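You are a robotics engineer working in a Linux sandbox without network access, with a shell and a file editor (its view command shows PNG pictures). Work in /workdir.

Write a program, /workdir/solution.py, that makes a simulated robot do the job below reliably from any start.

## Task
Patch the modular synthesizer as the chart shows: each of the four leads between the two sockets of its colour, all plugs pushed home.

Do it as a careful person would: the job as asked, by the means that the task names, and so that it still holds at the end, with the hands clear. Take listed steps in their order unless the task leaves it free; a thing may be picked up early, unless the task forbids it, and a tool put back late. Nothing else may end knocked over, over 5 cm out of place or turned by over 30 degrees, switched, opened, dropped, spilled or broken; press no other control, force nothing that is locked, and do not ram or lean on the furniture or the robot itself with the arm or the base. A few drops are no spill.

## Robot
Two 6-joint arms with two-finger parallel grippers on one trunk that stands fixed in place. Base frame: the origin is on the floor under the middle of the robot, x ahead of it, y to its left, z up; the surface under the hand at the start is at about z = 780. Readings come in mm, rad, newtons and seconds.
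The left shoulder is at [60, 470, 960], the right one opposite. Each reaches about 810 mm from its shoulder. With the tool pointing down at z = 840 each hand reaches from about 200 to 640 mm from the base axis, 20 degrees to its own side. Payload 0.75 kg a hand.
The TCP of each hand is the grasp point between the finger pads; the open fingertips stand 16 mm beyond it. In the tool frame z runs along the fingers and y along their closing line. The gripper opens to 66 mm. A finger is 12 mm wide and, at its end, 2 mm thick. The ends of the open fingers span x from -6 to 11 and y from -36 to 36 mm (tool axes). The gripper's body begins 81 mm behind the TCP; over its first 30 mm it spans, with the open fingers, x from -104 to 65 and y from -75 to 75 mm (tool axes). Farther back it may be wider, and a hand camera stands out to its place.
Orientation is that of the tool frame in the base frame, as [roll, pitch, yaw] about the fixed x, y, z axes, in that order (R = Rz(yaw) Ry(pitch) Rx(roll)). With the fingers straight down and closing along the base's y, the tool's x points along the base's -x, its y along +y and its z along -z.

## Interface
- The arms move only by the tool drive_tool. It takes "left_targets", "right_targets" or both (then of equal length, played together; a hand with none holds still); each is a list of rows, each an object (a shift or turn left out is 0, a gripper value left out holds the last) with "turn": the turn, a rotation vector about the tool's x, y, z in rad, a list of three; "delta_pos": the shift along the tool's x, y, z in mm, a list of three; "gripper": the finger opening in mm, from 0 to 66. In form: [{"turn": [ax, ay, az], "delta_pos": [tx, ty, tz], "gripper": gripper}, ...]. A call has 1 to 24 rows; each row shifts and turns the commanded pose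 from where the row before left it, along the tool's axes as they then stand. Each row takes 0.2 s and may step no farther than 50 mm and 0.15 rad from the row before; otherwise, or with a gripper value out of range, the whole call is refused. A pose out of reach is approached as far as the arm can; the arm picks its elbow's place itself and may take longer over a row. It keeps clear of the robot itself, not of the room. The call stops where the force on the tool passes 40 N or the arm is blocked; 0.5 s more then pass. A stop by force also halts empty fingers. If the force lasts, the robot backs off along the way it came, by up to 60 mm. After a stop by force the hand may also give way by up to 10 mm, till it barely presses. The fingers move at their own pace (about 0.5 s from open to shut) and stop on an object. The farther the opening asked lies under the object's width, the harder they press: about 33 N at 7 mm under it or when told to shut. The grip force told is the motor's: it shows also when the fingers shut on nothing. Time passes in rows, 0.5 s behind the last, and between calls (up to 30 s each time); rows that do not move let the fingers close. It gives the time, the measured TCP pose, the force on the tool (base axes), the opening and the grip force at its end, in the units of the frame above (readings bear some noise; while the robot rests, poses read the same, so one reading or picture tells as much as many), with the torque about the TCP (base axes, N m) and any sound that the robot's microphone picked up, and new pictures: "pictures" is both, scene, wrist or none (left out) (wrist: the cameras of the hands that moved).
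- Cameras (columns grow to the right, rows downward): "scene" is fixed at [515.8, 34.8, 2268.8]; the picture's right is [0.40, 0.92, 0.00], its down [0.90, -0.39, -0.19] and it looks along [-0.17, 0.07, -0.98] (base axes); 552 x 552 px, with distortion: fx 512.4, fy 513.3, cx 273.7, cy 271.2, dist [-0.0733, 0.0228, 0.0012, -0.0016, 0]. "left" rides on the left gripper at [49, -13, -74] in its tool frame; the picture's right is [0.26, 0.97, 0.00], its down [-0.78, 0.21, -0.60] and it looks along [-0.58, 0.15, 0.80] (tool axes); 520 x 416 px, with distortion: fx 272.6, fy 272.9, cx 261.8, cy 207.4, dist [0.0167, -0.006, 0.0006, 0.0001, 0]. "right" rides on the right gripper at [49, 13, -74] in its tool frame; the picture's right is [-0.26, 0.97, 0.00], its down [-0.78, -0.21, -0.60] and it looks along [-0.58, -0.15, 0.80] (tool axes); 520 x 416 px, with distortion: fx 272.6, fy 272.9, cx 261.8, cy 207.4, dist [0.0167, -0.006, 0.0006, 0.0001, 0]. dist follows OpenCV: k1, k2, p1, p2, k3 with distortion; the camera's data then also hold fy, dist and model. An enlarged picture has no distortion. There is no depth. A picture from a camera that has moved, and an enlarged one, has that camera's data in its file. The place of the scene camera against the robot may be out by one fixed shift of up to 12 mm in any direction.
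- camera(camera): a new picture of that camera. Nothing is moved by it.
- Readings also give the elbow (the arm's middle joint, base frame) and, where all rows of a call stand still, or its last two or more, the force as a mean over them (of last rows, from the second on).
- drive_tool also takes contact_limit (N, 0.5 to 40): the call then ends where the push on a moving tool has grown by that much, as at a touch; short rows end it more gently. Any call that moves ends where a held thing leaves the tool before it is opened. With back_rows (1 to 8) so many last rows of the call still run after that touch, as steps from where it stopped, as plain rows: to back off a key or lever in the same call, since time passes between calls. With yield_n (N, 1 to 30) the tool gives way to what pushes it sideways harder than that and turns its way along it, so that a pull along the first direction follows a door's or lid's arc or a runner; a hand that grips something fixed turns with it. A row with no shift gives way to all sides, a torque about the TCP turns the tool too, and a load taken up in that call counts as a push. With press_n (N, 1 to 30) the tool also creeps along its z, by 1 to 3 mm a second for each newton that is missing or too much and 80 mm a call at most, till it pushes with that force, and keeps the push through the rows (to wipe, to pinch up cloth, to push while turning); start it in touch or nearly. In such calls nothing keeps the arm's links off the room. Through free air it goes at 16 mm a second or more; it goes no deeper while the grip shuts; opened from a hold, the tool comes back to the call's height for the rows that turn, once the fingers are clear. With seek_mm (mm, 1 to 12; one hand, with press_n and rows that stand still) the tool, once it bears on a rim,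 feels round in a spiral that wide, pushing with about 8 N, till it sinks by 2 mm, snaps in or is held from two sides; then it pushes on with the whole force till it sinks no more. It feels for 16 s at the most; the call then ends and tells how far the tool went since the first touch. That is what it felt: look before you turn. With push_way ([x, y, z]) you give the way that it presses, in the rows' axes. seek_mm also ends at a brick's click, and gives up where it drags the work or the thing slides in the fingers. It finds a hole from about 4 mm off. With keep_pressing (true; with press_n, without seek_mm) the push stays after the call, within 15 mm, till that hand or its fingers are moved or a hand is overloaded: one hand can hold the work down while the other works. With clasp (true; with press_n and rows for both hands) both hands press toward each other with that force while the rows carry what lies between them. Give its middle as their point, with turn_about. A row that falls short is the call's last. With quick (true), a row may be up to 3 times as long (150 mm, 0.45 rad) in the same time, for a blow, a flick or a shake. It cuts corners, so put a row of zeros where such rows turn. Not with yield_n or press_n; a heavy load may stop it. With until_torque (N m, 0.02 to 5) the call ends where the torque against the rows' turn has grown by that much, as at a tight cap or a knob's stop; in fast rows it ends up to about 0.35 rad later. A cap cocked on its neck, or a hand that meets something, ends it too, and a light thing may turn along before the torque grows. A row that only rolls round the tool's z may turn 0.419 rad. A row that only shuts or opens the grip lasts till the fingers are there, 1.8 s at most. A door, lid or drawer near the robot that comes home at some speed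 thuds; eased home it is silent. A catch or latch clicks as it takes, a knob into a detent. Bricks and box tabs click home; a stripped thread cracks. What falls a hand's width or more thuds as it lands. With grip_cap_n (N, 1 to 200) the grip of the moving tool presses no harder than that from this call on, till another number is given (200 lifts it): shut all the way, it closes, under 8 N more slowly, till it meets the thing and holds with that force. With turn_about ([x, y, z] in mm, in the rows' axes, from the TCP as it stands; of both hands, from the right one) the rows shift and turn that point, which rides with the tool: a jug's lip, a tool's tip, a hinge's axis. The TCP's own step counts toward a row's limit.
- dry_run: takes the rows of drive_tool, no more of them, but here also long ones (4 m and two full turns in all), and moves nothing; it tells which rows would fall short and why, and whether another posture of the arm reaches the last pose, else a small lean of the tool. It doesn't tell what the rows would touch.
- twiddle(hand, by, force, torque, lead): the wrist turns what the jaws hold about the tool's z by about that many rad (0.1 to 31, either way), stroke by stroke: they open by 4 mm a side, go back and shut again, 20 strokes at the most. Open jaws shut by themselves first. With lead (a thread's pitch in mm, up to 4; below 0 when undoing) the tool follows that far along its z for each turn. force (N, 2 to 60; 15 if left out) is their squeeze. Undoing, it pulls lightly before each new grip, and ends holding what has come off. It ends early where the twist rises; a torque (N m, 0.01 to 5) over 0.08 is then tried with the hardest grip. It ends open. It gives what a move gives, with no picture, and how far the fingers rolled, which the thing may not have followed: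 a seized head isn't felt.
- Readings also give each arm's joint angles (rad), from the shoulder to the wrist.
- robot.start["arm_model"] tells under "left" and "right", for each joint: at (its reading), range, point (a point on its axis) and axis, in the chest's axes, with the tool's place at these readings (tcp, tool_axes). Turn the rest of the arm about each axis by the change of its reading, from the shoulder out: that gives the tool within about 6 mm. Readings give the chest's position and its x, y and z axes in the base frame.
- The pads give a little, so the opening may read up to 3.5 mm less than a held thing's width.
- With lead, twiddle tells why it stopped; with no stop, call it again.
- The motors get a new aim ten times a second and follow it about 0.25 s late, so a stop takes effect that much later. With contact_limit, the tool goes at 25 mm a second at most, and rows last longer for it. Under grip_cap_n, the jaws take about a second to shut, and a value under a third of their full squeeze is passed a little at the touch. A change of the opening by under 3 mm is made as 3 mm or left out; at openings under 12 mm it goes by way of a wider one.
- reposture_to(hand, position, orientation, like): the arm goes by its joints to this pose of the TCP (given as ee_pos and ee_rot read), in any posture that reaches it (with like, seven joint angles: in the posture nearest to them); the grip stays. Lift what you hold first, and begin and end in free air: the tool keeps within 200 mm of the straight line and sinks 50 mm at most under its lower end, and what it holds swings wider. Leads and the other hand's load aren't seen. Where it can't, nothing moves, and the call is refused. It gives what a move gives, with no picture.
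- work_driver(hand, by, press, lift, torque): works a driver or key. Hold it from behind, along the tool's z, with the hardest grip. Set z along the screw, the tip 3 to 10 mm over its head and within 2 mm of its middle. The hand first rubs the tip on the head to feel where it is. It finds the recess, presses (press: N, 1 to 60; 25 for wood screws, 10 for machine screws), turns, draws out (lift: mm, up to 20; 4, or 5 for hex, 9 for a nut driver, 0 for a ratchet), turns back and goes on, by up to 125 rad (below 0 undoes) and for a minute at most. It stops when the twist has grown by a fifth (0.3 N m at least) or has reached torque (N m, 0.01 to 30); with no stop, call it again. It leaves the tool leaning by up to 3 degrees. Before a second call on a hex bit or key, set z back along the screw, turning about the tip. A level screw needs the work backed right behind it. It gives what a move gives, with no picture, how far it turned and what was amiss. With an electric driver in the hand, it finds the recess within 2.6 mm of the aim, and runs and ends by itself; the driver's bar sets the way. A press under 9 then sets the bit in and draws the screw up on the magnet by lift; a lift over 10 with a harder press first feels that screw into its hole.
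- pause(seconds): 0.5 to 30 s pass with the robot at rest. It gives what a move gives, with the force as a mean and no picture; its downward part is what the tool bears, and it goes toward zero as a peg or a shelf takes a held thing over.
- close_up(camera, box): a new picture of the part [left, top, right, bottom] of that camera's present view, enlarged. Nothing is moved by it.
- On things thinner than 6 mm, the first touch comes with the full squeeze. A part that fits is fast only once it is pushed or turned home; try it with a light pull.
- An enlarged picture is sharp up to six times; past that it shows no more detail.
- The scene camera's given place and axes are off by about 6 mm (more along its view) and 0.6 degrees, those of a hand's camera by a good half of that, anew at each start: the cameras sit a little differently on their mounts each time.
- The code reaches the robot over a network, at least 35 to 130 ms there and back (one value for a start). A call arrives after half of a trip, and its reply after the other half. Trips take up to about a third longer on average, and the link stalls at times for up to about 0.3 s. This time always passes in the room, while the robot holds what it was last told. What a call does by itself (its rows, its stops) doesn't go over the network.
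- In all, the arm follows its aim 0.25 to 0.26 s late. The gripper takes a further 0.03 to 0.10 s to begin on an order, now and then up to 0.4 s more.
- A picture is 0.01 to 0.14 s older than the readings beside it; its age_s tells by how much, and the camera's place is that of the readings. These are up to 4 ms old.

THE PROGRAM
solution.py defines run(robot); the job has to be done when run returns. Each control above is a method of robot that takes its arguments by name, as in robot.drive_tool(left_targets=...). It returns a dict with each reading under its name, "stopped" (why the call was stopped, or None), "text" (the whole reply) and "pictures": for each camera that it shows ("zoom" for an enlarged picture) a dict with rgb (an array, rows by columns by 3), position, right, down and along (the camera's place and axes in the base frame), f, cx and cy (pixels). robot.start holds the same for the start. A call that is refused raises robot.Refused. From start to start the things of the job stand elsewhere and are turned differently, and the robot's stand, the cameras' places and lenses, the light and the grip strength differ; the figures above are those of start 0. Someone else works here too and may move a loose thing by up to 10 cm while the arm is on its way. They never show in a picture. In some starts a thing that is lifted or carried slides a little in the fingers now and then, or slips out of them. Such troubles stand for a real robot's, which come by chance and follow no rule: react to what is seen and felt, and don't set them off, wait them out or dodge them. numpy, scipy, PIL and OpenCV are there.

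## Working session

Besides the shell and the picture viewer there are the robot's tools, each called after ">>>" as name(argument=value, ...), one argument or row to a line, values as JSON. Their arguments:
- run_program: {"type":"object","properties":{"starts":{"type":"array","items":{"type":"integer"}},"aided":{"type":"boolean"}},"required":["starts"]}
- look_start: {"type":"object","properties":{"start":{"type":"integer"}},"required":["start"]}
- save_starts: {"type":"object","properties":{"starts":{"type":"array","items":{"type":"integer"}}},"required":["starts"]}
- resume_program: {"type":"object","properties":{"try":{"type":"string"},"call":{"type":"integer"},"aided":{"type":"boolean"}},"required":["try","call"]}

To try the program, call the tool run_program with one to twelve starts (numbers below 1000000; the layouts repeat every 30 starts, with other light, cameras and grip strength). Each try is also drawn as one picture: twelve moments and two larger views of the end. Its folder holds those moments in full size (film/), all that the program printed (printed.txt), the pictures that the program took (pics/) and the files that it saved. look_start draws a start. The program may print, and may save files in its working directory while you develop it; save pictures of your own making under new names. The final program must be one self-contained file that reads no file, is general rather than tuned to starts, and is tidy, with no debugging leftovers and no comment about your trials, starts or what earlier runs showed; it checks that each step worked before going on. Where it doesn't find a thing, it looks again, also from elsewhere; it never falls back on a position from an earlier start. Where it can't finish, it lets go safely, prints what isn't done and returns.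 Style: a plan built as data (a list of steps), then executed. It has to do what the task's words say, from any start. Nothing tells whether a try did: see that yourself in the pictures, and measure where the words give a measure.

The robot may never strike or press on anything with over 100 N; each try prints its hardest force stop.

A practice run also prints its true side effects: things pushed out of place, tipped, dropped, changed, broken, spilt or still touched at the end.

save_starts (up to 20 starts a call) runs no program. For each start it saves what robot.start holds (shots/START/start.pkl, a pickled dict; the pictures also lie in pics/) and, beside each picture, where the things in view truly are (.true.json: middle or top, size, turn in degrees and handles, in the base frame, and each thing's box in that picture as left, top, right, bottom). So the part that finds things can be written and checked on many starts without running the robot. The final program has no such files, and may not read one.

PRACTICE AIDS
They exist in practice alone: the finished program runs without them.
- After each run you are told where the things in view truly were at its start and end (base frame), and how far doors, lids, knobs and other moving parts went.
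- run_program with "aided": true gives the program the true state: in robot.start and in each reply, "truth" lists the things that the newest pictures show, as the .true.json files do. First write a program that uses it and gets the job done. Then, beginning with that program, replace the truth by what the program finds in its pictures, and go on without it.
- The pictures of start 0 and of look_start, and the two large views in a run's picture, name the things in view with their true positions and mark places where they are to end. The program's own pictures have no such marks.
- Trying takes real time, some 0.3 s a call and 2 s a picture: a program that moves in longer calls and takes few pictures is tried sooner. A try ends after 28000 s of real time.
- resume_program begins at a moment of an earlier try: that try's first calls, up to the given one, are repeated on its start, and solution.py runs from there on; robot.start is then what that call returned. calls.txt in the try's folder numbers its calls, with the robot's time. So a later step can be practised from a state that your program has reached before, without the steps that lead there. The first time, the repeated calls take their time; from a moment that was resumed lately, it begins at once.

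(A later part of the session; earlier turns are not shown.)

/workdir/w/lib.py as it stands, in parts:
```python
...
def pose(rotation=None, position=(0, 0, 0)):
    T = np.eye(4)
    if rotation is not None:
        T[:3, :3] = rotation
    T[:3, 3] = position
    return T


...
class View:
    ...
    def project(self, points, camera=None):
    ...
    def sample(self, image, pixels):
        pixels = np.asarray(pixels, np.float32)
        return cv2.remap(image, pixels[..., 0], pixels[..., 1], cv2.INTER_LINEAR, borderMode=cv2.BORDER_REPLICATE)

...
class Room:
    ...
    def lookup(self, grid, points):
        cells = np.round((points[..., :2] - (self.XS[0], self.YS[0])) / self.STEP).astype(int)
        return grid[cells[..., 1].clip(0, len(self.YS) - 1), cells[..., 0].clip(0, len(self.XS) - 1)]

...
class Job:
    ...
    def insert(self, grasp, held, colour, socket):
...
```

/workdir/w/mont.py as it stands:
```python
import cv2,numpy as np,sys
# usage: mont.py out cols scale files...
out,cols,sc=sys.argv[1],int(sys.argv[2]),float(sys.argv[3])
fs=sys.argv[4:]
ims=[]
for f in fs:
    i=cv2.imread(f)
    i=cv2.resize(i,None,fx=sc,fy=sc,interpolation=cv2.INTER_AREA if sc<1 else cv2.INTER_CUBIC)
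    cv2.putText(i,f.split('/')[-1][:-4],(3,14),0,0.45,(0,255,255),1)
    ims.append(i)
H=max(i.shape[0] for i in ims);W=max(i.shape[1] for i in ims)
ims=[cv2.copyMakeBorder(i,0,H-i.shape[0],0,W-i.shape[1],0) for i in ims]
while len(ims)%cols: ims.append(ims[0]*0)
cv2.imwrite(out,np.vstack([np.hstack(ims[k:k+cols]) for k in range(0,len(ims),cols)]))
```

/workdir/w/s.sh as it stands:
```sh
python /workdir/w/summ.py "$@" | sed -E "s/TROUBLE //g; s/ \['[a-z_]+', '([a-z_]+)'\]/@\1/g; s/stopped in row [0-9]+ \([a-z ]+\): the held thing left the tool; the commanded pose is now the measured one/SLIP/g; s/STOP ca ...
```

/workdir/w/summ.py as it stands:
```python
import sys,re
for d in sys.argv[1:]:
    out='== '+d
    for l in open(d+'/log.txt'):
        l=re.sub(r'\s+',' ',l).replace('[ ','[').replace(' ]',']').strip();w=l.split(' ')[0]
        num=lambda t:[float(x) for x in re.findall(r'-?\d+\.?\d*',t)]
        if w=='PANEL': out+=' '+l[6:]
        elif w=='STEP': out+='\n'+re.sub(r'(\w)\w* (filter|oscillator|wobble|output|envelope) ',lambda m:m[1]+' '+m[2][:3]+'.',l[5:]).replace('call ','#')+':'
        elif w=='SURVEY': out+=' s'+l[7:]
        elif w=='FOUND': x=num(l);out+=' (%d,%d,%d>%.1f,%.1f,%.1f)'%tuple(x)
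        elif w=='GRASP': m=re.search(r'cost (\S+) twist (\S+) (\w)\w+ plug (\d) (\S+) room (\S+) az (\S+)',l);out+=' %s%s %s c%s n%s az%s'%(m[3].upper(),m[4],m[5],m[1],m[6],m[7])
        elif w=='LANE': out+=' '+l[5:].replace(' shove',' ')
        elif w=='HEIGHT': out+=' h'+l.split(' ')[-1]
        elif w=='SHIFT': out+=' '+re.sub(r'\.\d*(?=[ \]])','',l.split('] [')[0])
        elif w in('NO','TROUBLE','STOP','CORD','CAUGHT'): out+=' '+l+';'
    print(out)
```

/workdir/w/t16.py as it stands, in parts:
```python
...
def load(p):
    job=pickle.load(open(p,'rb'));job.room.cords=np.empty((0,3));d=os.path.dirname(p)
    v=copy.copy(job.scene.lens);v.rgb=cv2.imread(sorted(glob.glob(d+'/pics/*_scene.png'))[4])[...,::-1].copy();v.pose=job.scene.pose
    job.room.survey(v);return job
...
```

View /tmp/m.png

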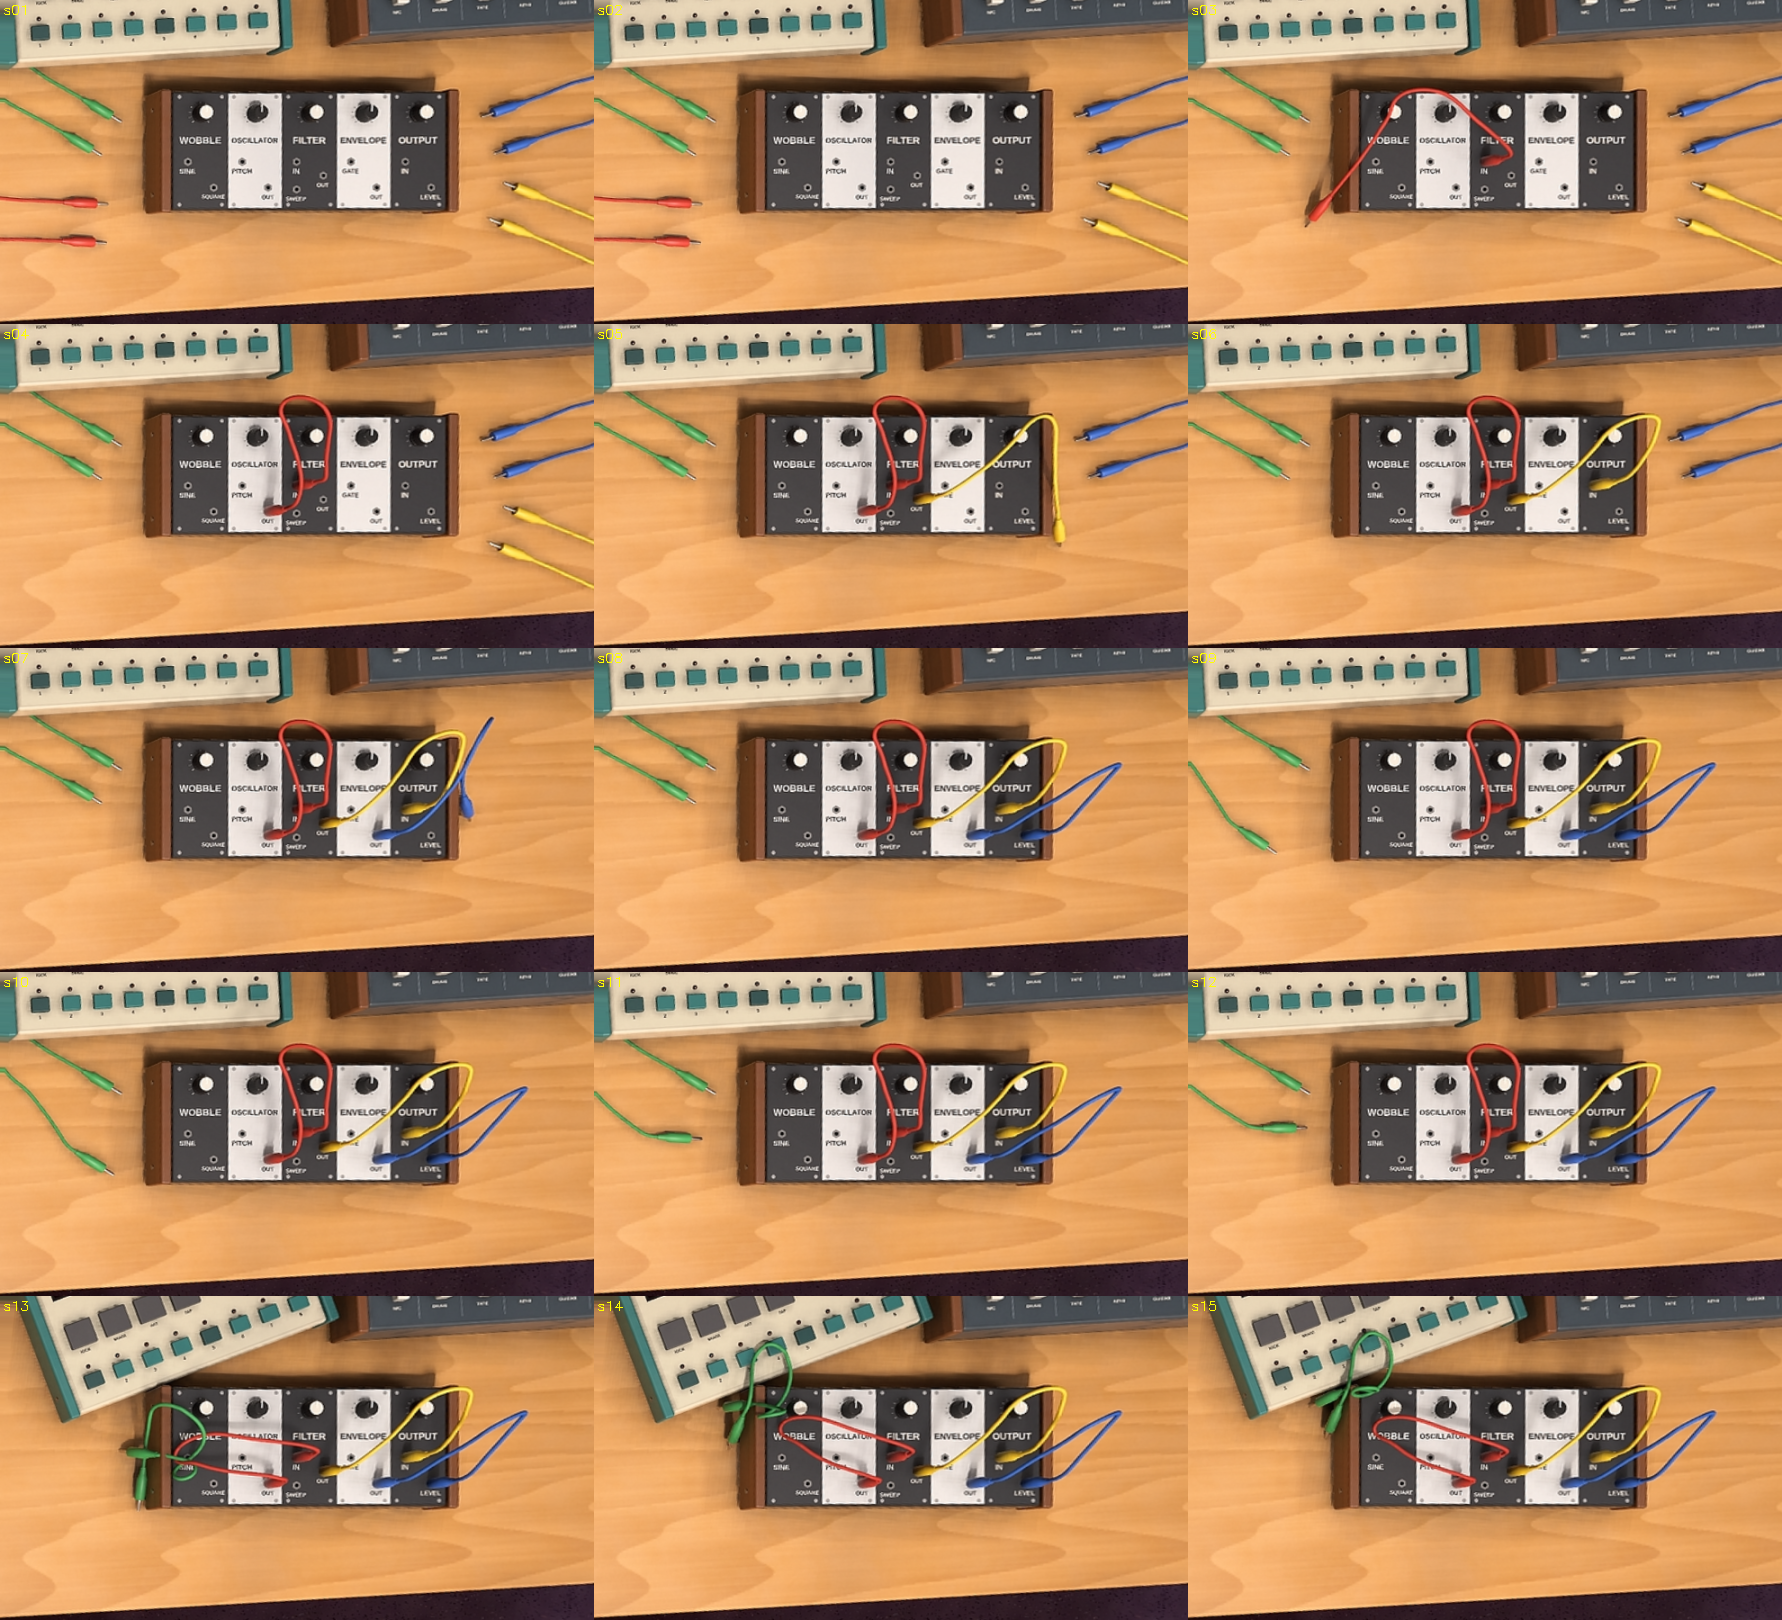

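```bash
cd /workdir; grep -n -i "caught\|trace\|^STEP\|SURVEY" runs/047_start38/log.txt | sed -n '/filter sweep/,$p' | head -40
```

```text
401:STEP green filter sweep call 454
404:SURVEY 8
405:  trace 86 red 70
406:  trace 87 yellow 69
407:  trace 88 blue 71
408:  trace 89 blue 70
414:  trace 94 green 38
415:  trace 95 green 61
416:  caught None 38 11.0 11.0
417:  caught None 61 24.0 28.0
428:SURVEY 9
429:  trace 98 red 69
430:  trace 99 yellow 69
431:  trace 100 blue 69
437:  trace 105 green 38
438:  trace 106 green 61
439:  caught None 38 17.0 17.0
440:  caught None 61 26.0 30.0
451:SURVEY 10
452:  trace 109 red 70
453:  trace 110 yellow 69
454:  trace 111 blue 69
460:  trace 116 green 71
461:  trace 117 green 71
462:  caught None 71 22.0 116.0
463:  caught None 71 20.0 160.0
474:SURVEY 11
475:  trace 120 red 70
476:  trace 121 yellow 69
477:  trace 122 blue 71
483:  trace 127 green 38
484:  trace 128 green 65
485:  caught None 38 17.0 17.0
486:  caught None 65 23.0 26.0
497:SURVEY 12
498:  trace 131 red 70
499:  trace 132 yellow 69
500:  trace 133 blue 69
506:  trace 138 green 64
507:  trace 139 green 38
```

```bash
cd /workdir; python w/mont.py /tmp/m.png 1 1.6 runs/047_start38/fits/094.png runs/047_start38/fits/095.png runs/047_start38/fits/116.png; cat > /tmp/g.py <<'E'
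import sys;sys.path.insert(0,'/workdir/w')
from lib import *
job=pickle.load(open('/workdir/runs/047_start38/job0454.pkl','rb'))
R=job.room
import glob
g=(R.from_gear<0).astype(np.uint8)*255
cv2.imwrite('/tmp/g.png',cv2.resize(g.T[::-1,::-1],None,fx=3,fy=3,interpolation=0))
print(sorted(glob.glob('/workdir/runs/047_start38/pics/*scene*'))[:30])
E
cd /tmp; python g.py
```

```text
['/workdir/runs/047_start38/pics/000_scene.json', '/workdir/runs/047_start38/pics/000_scene.png', '/workdir/runs/047_start38/pics/004_scene.json', '/workdir/runs/047_start38/pics/004_scene.png', '/workdir/runs/047_start38/pics/008_scene.json', '/workdir/runs/047_start38/pics/008_scene.png', '/workdir/runs/047_start38/pics/012_scene.json', '/workdir/runs/047_start38/pics/012_scene.png', '/workdir/runs/047_start38/pics/050_scene.json', '/workdir/runs/047_start38/pics/050_scene.png', '/workdir/runs/047_start38/pics/058_scene.json', '/workdir/runs/047_start38/pics/058_scene.png', '/workdir/runs/047_start38/pics/1021_scene.json', '/workdir/runs/047_start38/pics/1021_scene.png', '/workdir/runs/047_start38/pics/1061_scene.json', '/workdir/runs/047_start38/pics/1061_scene.png', '/workdir/runs/047_start38/pics/1095_scene.json', '/workdir/runs/047_start38/pics/1095_scene.png', '/workdir/runs/047_start38/pics/1129_scene.json', '/workdir/runs/047_start38/pics/1129_scene.png', '/workdir/runs/047_start38/pics/1163_scene.json', '/workdir/runs/047_start38/pics/1163_scene.png', '/workdir/runs/047_start38/pics/1197_scene.json', '/workdir/runs/047_start38/pics/1197_scene.png', '/workdir/runs/047_start38/pics/1231_scene.json', '/workdir/runs/047_start38/pics/1231_scene.png', '/workdir/runs/047_start38/pics/123_scene.json', '/workdir/runs/047_start38/pics/123_scene.png', '/workdir/runs/047_start38/pics/1265_scene.json',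 '/workdir/runs/047_start38/pics/1265_scene.png']
```

View /tmp/m.png

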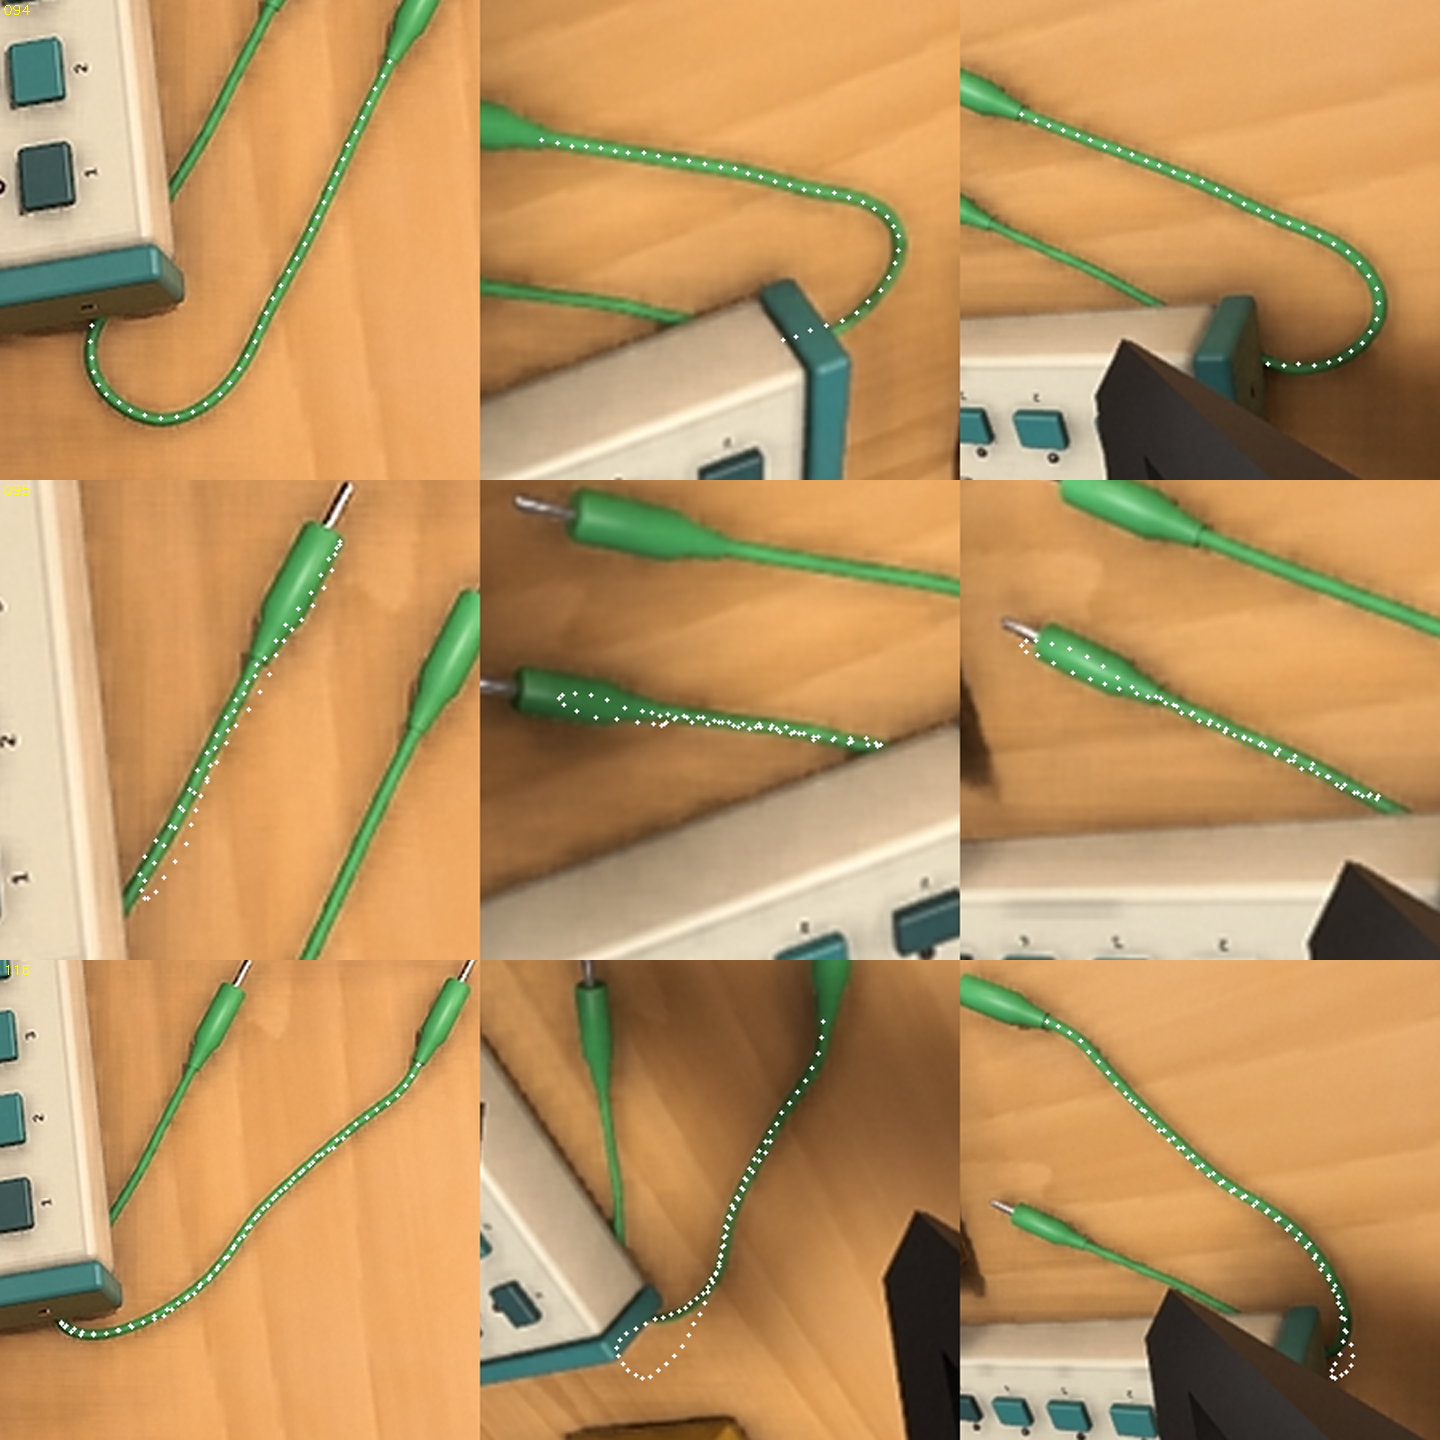

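View /tmp/g.png

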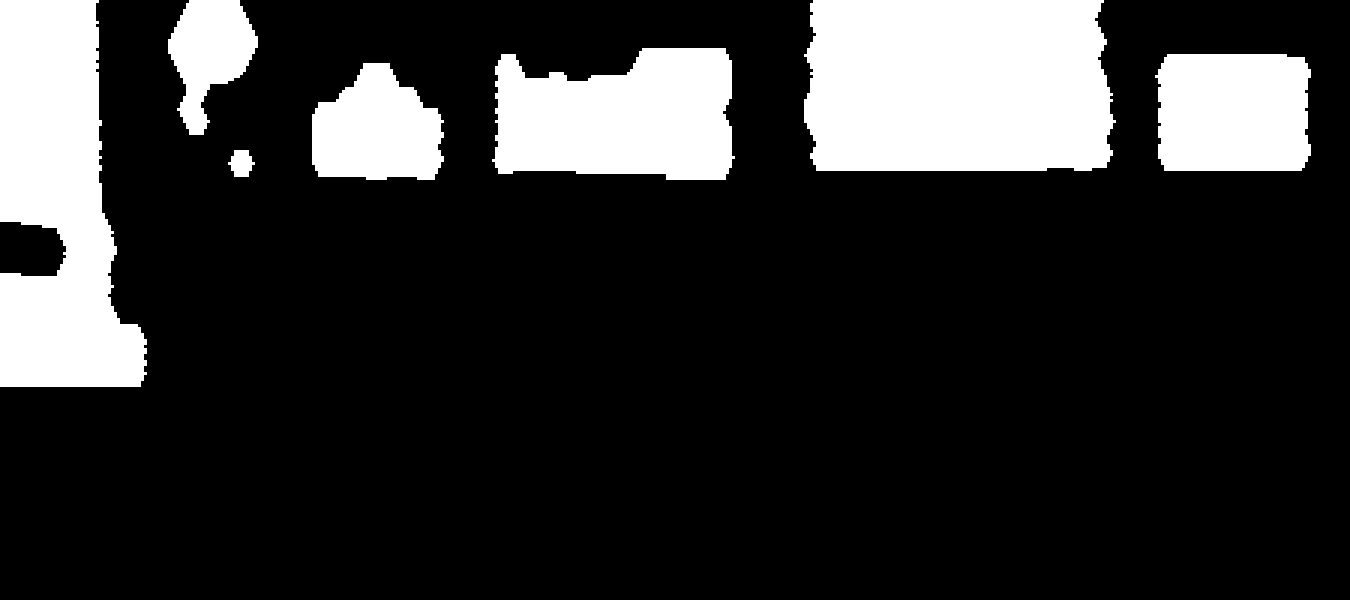

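```bash
cd /workdir; cat > /tmp/g.py <<'E'
import sys;sys.path.insert(0,'/workdir/w')
from lib import *
import glob,json
job=pickle.load(open('/workdir/runs/047_start38/job0454.pkl','rb'))
R=job.room
fs=sorted(glob.glob('/workdir/runs/047_start38/pics/*scene.png'),key=lambda f:int(f.split('/')[-1].split('_')[0]))
print([f.split('/')[-1] for f in fs][:16])
f=[f for f in fs if int(f.split('/')[-1].split('_')[0])<500][-1];print(f)
v=copy.copy(job.scene.lens);v.rgb=cv2.imread(f)[...,::-1].copy();v.pose=job.scene.pose
x,y=np.meshgrid(np.arange(900,200,-1.),np.arange(700,-700,-1.),indexing='ij')
P=np.stack([x,y,0*x+780],-1)
im=v.sample(v.rgb,v.project(P))[...,::-1].copy()
g=(R.lookup(R.from_gear,P)<0).astype(np.uint8)
c,_=cv2.findContours(g,cv2.RETR_LIST,cv2.CHAIN_APPROX_NONE);cv2.drawContours(im,c,-1,(255,0,255),1)
cv2.imwrite('/tmp/g.png',im);print(v.pose[:3,3])
E
cd /tmp; python g.py
```

```text
['000_scene.png', '004_scene.png', '008_scene.png', '012_scene.png', '050_scene.png', '058_scene.png', '123_scene.png', '188_scene.png', '267_scene.png', '350_scene.png', '423_scene.png', '497_scene.png', '534_scene.png', '572_scene.png', '611_scene.png', '648_scene.png']
/workdir/runs/047_start38/pics/497_scene.png
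[ 446.46  493.04 1915.28]
```

View /tmp/g.png

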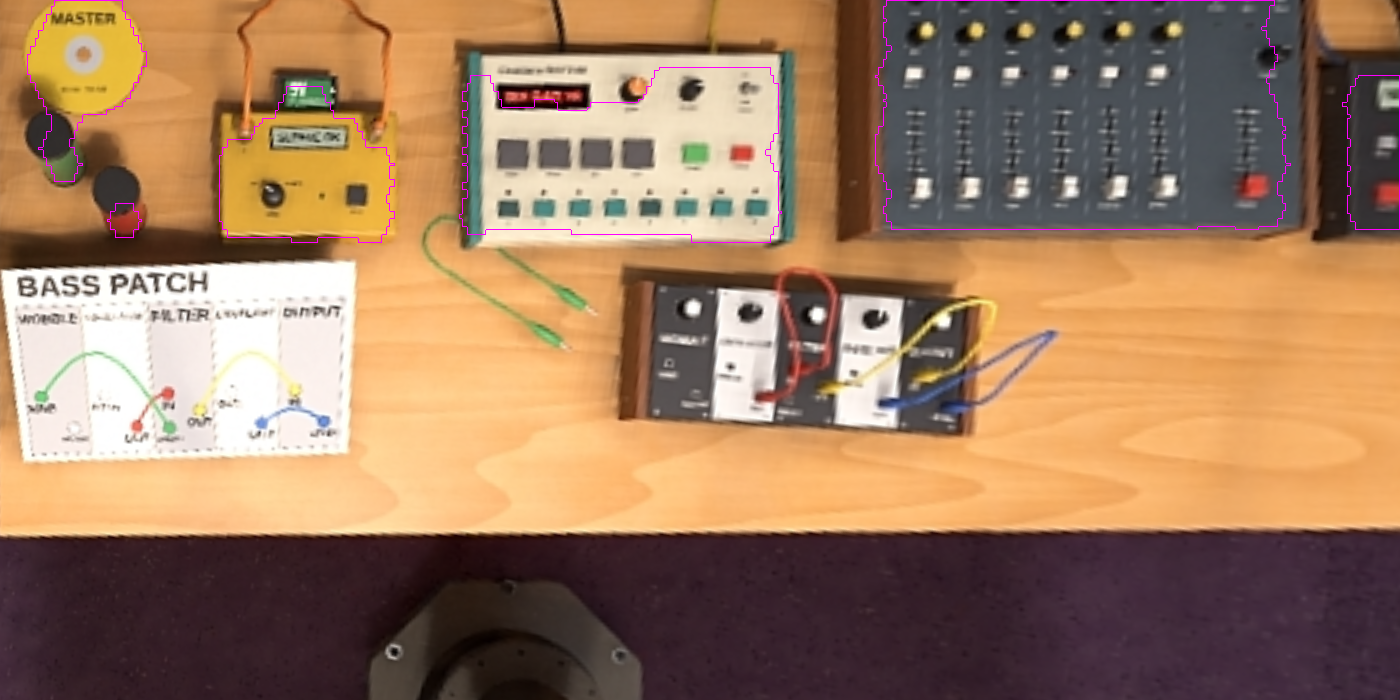

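```bash
cd /workdir; ls runs/*/fits/*.tr | sed 's/.fits.*//' | uniq -c; cat w/res.py; cat w/ed.py; grep -n "CAUGHT" runs/04[57]*/log.txt runs/039*/log.txt runs/038*/log.txt | head -20; sed -n 225,292p src/f_plan.py >/dev/null; sed -n 130,195p src/f_plan.py
```

```text
      4 runs/036_start8
      8 runs/046_start159
import sys;sys.path.insert(0,'/workdir/w')
from lib import *
import glob
COL={'filter in':'red','oscillator out':'red','filter sweep':'green','wobble sine':'green','filter out':'yellow','output in':'yellow','envelope out':'blue','output level':'blue'}
def revive(robot,path,filled=None):
    robot=Counting(robot);job=pickle.load(open(sorted(glob.glob(path))[0],'rb'));job=job[0] if isinstance(job,tuple) else job
    job.refused=robot.Refused;job.scene.robot=robot;r=robot.pause(seconds=.5)
    for h in job.hands: h.parked=h.parking(job.scene.pose[:3,3]);h.robot=h.camera.robot=robot;h.read(r);h.take_bearings()
    if filled is not None: job.room.filled={s:COL[s] for s in filled};job.heights={s:0 for s in filled}
    job.attempts=Counter();job.planner.laid=[];job.planner.picked=[];job.chart.match=getattr(job.chart,'match',0.6);hooks(job);return job
def edit(p,*pairs):
    p='/workdir/'+p;s=open(p).read()
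    for a,b in pairs:
        if isinstance(a,tuple):
            i=s.index(a[0]);j=s.index(a[1],i) if a[1] else len(s);s=s[:i]+b+s[j:]
        else:
            assert s.count(a)==1,(s.count(a),a);s=s.replace(a,b)
    open(p,'w').write(s)
runs/045_start38/log.txt:321: CAUGHT 38 50 -4.0 20.0
runs/045_start47/log.txt:325: CAUGHT 25 26 4.0 4.0
runs/045_start47/log.txt:326: CAUGHT 12 13 4.0 4.0
runs/039_start17/log.txt:358: CAUGHT 25 26 4.0 4.0
runs/039_start17/log.txt:359: CAUGHT 11 12 4.0 4.0
runs/038_start17/log.txt:359: CAUGHT 25 26 4.0 4.0
runs/038_start17/log.txt:360: CAUGHT 11 12 4.0 4.0
runs/038_start18/log.txt:206: CAUGHT 1 52 -4.0 60.0
runs/038_start18/log.txt:223: CAUGHT 1 51 -4.0 60.0
runs/038_start18/log.txt:262: CAUGHT 1 51 -4.0 60.0
runs/038_start18/log.txt:279: CAUGHT 1 50 -4.0 62.0
runs/038_start18/log.txt:296: CAUGHT 1 50 -4.0 66.0
runs/038_start18/log.txt:314: CAUGHT 1 42 -8.0 54.0
runs/038_start18/log.txt:553: CAUGHT 1 52 -4.0 62.0
runs/038_start18/log.txt:570: CAUGHT 1 52 -4.0 60.0
runs/038_start18/log.txt:587: CAUGHT 1 52 -4.0 54.0
runs/038_start18/log.txt:588: CAUGHT 1 43 -8.0 51.0
runs/038_start18/log.txt:604: CAUGHT 1 52 -4.0 62.0
runs/038_start18/log.txt:621: CAUGHT 1 51 -4.0 60.0
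runs/038_start18/log.txt:638: CAUGHT 1 53 -4.0 60.0
            if all(self.roominess(shifted(T, length * way), 10, held, spare=spare) > 1
                   for length, spare in ((80, 9), (55, 0), (32, 0), (15, 0))):
                yield 0.3 + 0.3 * abs(turn) + self.shove([shifted(T, 140 * way), T, home], 10, held), 80 * way

    def picks(self, hand, handle, side, degrees):
        """The ways to take a handle at this angle: (cost, held plug, way under it, approach, joint angles)."""
        lowest = axes(handle.plug.way, -UP + 1e-3)
        for roll in np.radians([0, -10, 10, -20, 20, *range(30, 331, 15)]):
            approach = lowest @ heading(roll)
            options = []
            for depth, cost in DEPTHS + (CORD_DEPTHS if handle.behind else ()):
                held, under = hold(side, degrees, depth)
                T = tool_for(held, under, handle.plug, approach)
                if T[2, 2] < -0.3:
                    tight = max(self.tightness(self.roominess(shifted(T, lift * rising(T)))) for lift in (2.5, 30))
                    options.append((cost + tight, depth, held, T))
            cost, _, held, T = min(options, default=(np.inf,) * 4)
            q = hand.posture(T) if cost < np.inf else None
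            if q is not None:
                cost += self.strain(hand, q) + self.snag(T, handle) + 0.7 * self.shove([shifted(T, 150 * UP), T], APART)
                cost += 2 * (lowest[2, 0] - approach[2]) ** 2
                yield cost, held, under, approach, q

    def insertions(self, hand, socket, side, degrees):
        """The ways to push a held plug into a socket: (cost, approach, joint angles over the socket)."""
        mouth, (held, under) = self.room.panel.socket(socket), hold(side, degrees)
        for azimuth in np.radians(np.arange(-180, 180, 12)):
            T = tool_for(held, under, standing(mouth, -PIN), heading(azimuth))
            cost = max(self.tightness(self.roominess(shifted(T, -back * T[:3, 2]), LOOSE, but=socket)) for back in (0, 30))
            hovering, least = shifted(T, (HOVER + PIN) * UP), np.inf
            q, home = (hand.posture(each) if cost < np.inf else None for each in (hovering, T))
            if q is not None and home is not None and hand.may_push(home):
                for lane, _ in self.lanes(hovering, held):
                    least = min(least, lane)
                    if least < 0.6:
                        break
                yield cost + 2 * self.strain(hand, q) + least, heading(azimuth), q

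    def hardness(self, socket, grasps):
        """The least cost of pushing a plug into a socket with one of these grasps."""
        hand = self.hands[SOCKETS[socket][0] > 0]
        return min([8] + [cost for grasp in grasps for cost, *_ in self.insertions(hand, socket, *grasp)])

    def order(self, pairs, rows):
        """The sockets still to be filled, lead by lead, in the order that leaves the hands most room."""
        filled = self.room.filled
        middles = {colour: np.mean([SOCKETS[socket][0] for socket in pair]) for colour, pair in pairs.items()}

        @functools.lru_cache(None)
        def hardness(socket, neighbours, grasps):
            self.room.filled = dict.fromkeys(neighbours)
            return self.hardness(socket, grasps)

        def cost(leads):
            total, done = 0, list(filled)
            for colour, sockets in leads:
                # The first plug drags the second into the open if it goes to the socket that is farther in.
                total += 2.5 * (abs(SOCKETS[sockets[0]][0]) > abs(SOCKETS[sockets[-1]][0]))
                for socket in sockets:
                    near = frozenset(other for other in done if math.dist(SOCKETS[other], SOCKETS[socket]) < 70)
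                    total += hardness(socket, near, RAISED if socket == sockets[-1] else FLAT)
                    done.append(socket)
            # The leads that lie in front go first if they can, so that the others are not dragged across them.
            # So do those that go to the middle of the panel, so that no hand has to reach past an arch.
            return total + sum(0.6 * (rows[a] > rows[b]) + 6 * (middles[a] / middles[b] > 1)
                               for (a, _), (b, _) in itertools.combinations(leads, 2))
```

```bash
cd /workdir; sh w/s.sh runs/047_start137 | cut -c1-400; grep -n "caught\|CAUGHT" runs/047_start137/log.txt; python w/mont.py /tmp/m.png 3 0.8 $(ls runs/047_start137/s*.png | sed -n '1p;6,10p;$p'); python w/mont.py /tmp/m2.png 3 0.8 $(ls runs/045_start38/s*.png | tail -9); sh w/s.sh runs/045_start38 | cut -c1-400
```

```text
== runs/047_start137 s1 [519. -27. 830.] 3 r-62 g29 y-70 b57
y fil.out #44: s2 (233,-91,-45>-1.0,-0.3,0.0) (221,-49,-45>-1.0,-0.3,0.0) R1 A52 c1.2 n0.0 az-12 [0 0 34] h127 v-52 0.0+0.0 h0.4
y out.in #114: s3 (191,-73,-34>0.4,-0.7,-0.6) R0 A52 c0.7 n0.0 az108 [0 0 34] h127 v-56 0.0+0.0 h0.4
r fil.in #181: s4 (-239,-40,-45>1.0,-0.2,0.0) (-249,-83,-46>1.0,-0.2,0.0) L0 B45 c2.9 n0.0 az-0 [0 0 34] h127 v-41 0.0+0.0 h0.2
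r osc.out #252: s5 (-188,-42,-31>-0.5,-0.6,-0.7) L0 A45 c0.5 n0.0 az-84 [0 0 34] h127 v-40 0.0+0.0 h0.4
g fil.sweep #323: s6 (-250,8,-46>1.0,0.1,0.0) (-254,52,-46>1.0,0.1,-0.0) L1 B52 c3.3 n0.0 az-0 [-3 -56 57] h150 v-97 0.0+0.0 h0.2
g wob.sine #395: s7 (-175,-15,-27>-0.5,-0.2,-0.8) L0 A52 c0.5 n0.0 az-96 [0 0 34] h127 v-12 0.0+0.0 h0.5
b env.out #466: s8 (251,40,-44>-0.8,-0.5,-0.0) (228,77,-44>-0.8,-0.5,-0.0) R0 B60 c11.7 n0.0 az-24 SH c3 b0 R B90 to [250 -0 -42. s9 (224,72,-44>-1.0,0.0,-0.0) (247,-2,-44>-1.0,-0.2,-0.0) R0 B60 c3.5 n0.0 az-12 [-14 -54 57] h150 v-93 0.0+0.0 h0.4
b out.level #585: s10 (194,-12,-33>0.6,-0.5,-0.6) R0 B52 c2.4 n0.0 az108 [0 0 34] h127 v-40 0.0+0.0 h0.4
inspect #685: s11 h1.4 h0.4 h0.4 h0.3 h0.5 hinf h0.6 h0.5 hinf h0.6 h1.0 h0.4
118:  caught None 68 132.0 184.0
119:  caught None 68 132.0 224.0
228:  caught None 69 166.0 224.0
229:  caught None 69 166.0 184.0
323:  caught None 61 132.0 132.0
324:  caught None 66 96.0 132.0
413:  caught None 25 8.0 8.0
414:  caught None 12 8.0 8.0
436:  caught None 68 44.0 136.0
437:  caught None 68 44.0 60.0
== runs/045_start38 s1 [537. -79. 830.] -3 r-75 g33 y-62 b31
r fil.in #51: s2 (-233,-97,-44>1.0,-0.1,0.0) (-231,-53,-44>1.0,-0.1,0.0) L1 A52 c2.7 n0.0 az-24 [0 0 34] h127 v-55 0.0+0.0 h0.0
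r osc.out #108: s3 (-183,-61,-30>-0.3,-0.6,-0.7) L0 A52 c0.8 n0.0 az-84 [0 0 34] h127 v-53 0.0+0.0 h0.2
y fil.out #164: s4 (252,-82,-44>-0.9,0.4,0.0) (268,-41,-44>-0.9,0.4,0.0) R1 B45 c1.6 n0.1 az-24 [0 0 34] h127 v-41 0.0+0.0 h0.3
y out.in #233: s5 (192,-61,-32>0.5,-0.6,-0.7) R0 A52 c0.6 n0.0 az96 [0 0 34] h127 v-43 0.0+0.0 h0.3
b env.out #301: s6 (258,10,-44>-0.9,-0.3,-0.0) (244,52,-44>-0.9,-0.3,-0.0) R1 B52 c2.7 n0.0 az-24 [-20 -52 57] h150 v-92 0.0+0.0 h0.3
b out.level #373: s7 (202,-1,-34>0.7,-0.5,-0.6) R0 B52 c2.2 n0.0 az108 [0 0 34] h127 v-40 0.0+0.0 h0.4
g fil.sweep #442: s8 CAUGHT 38 50 -4.0 20.0; (-235,13,-44>0.8,-0.5,0.0) (-212,51,-44>0.8,-0.5,0.0) L0 A60 c14.4 n0.0 az-24 SH c4 b0 L B90 to [-250 -40 -42. s9 (-255,-34,-41>0.9,0.2,-0.2) L0 A45 c6.4 n4.5 az-24 [-20 -52 57] h150 v-94 0.0+0.0 h0.4
g wob.sine #549: s10 NG CORD 350.0 [-212. -8. 54.]; SH c7 b164 L B75 to [-115 -58 55.7 s11 (-185,-19,-43>0.8,0.6,0.0) L0 A52 c2.0 n0.0 az-0 [0 0 34] h127 v-17 0.0+0.0 h0.3
inspect #676: s12 h0.4 h0.5 h0.4 h0.3 hinf h0.5 h0.4 h0.8 h0.3
```

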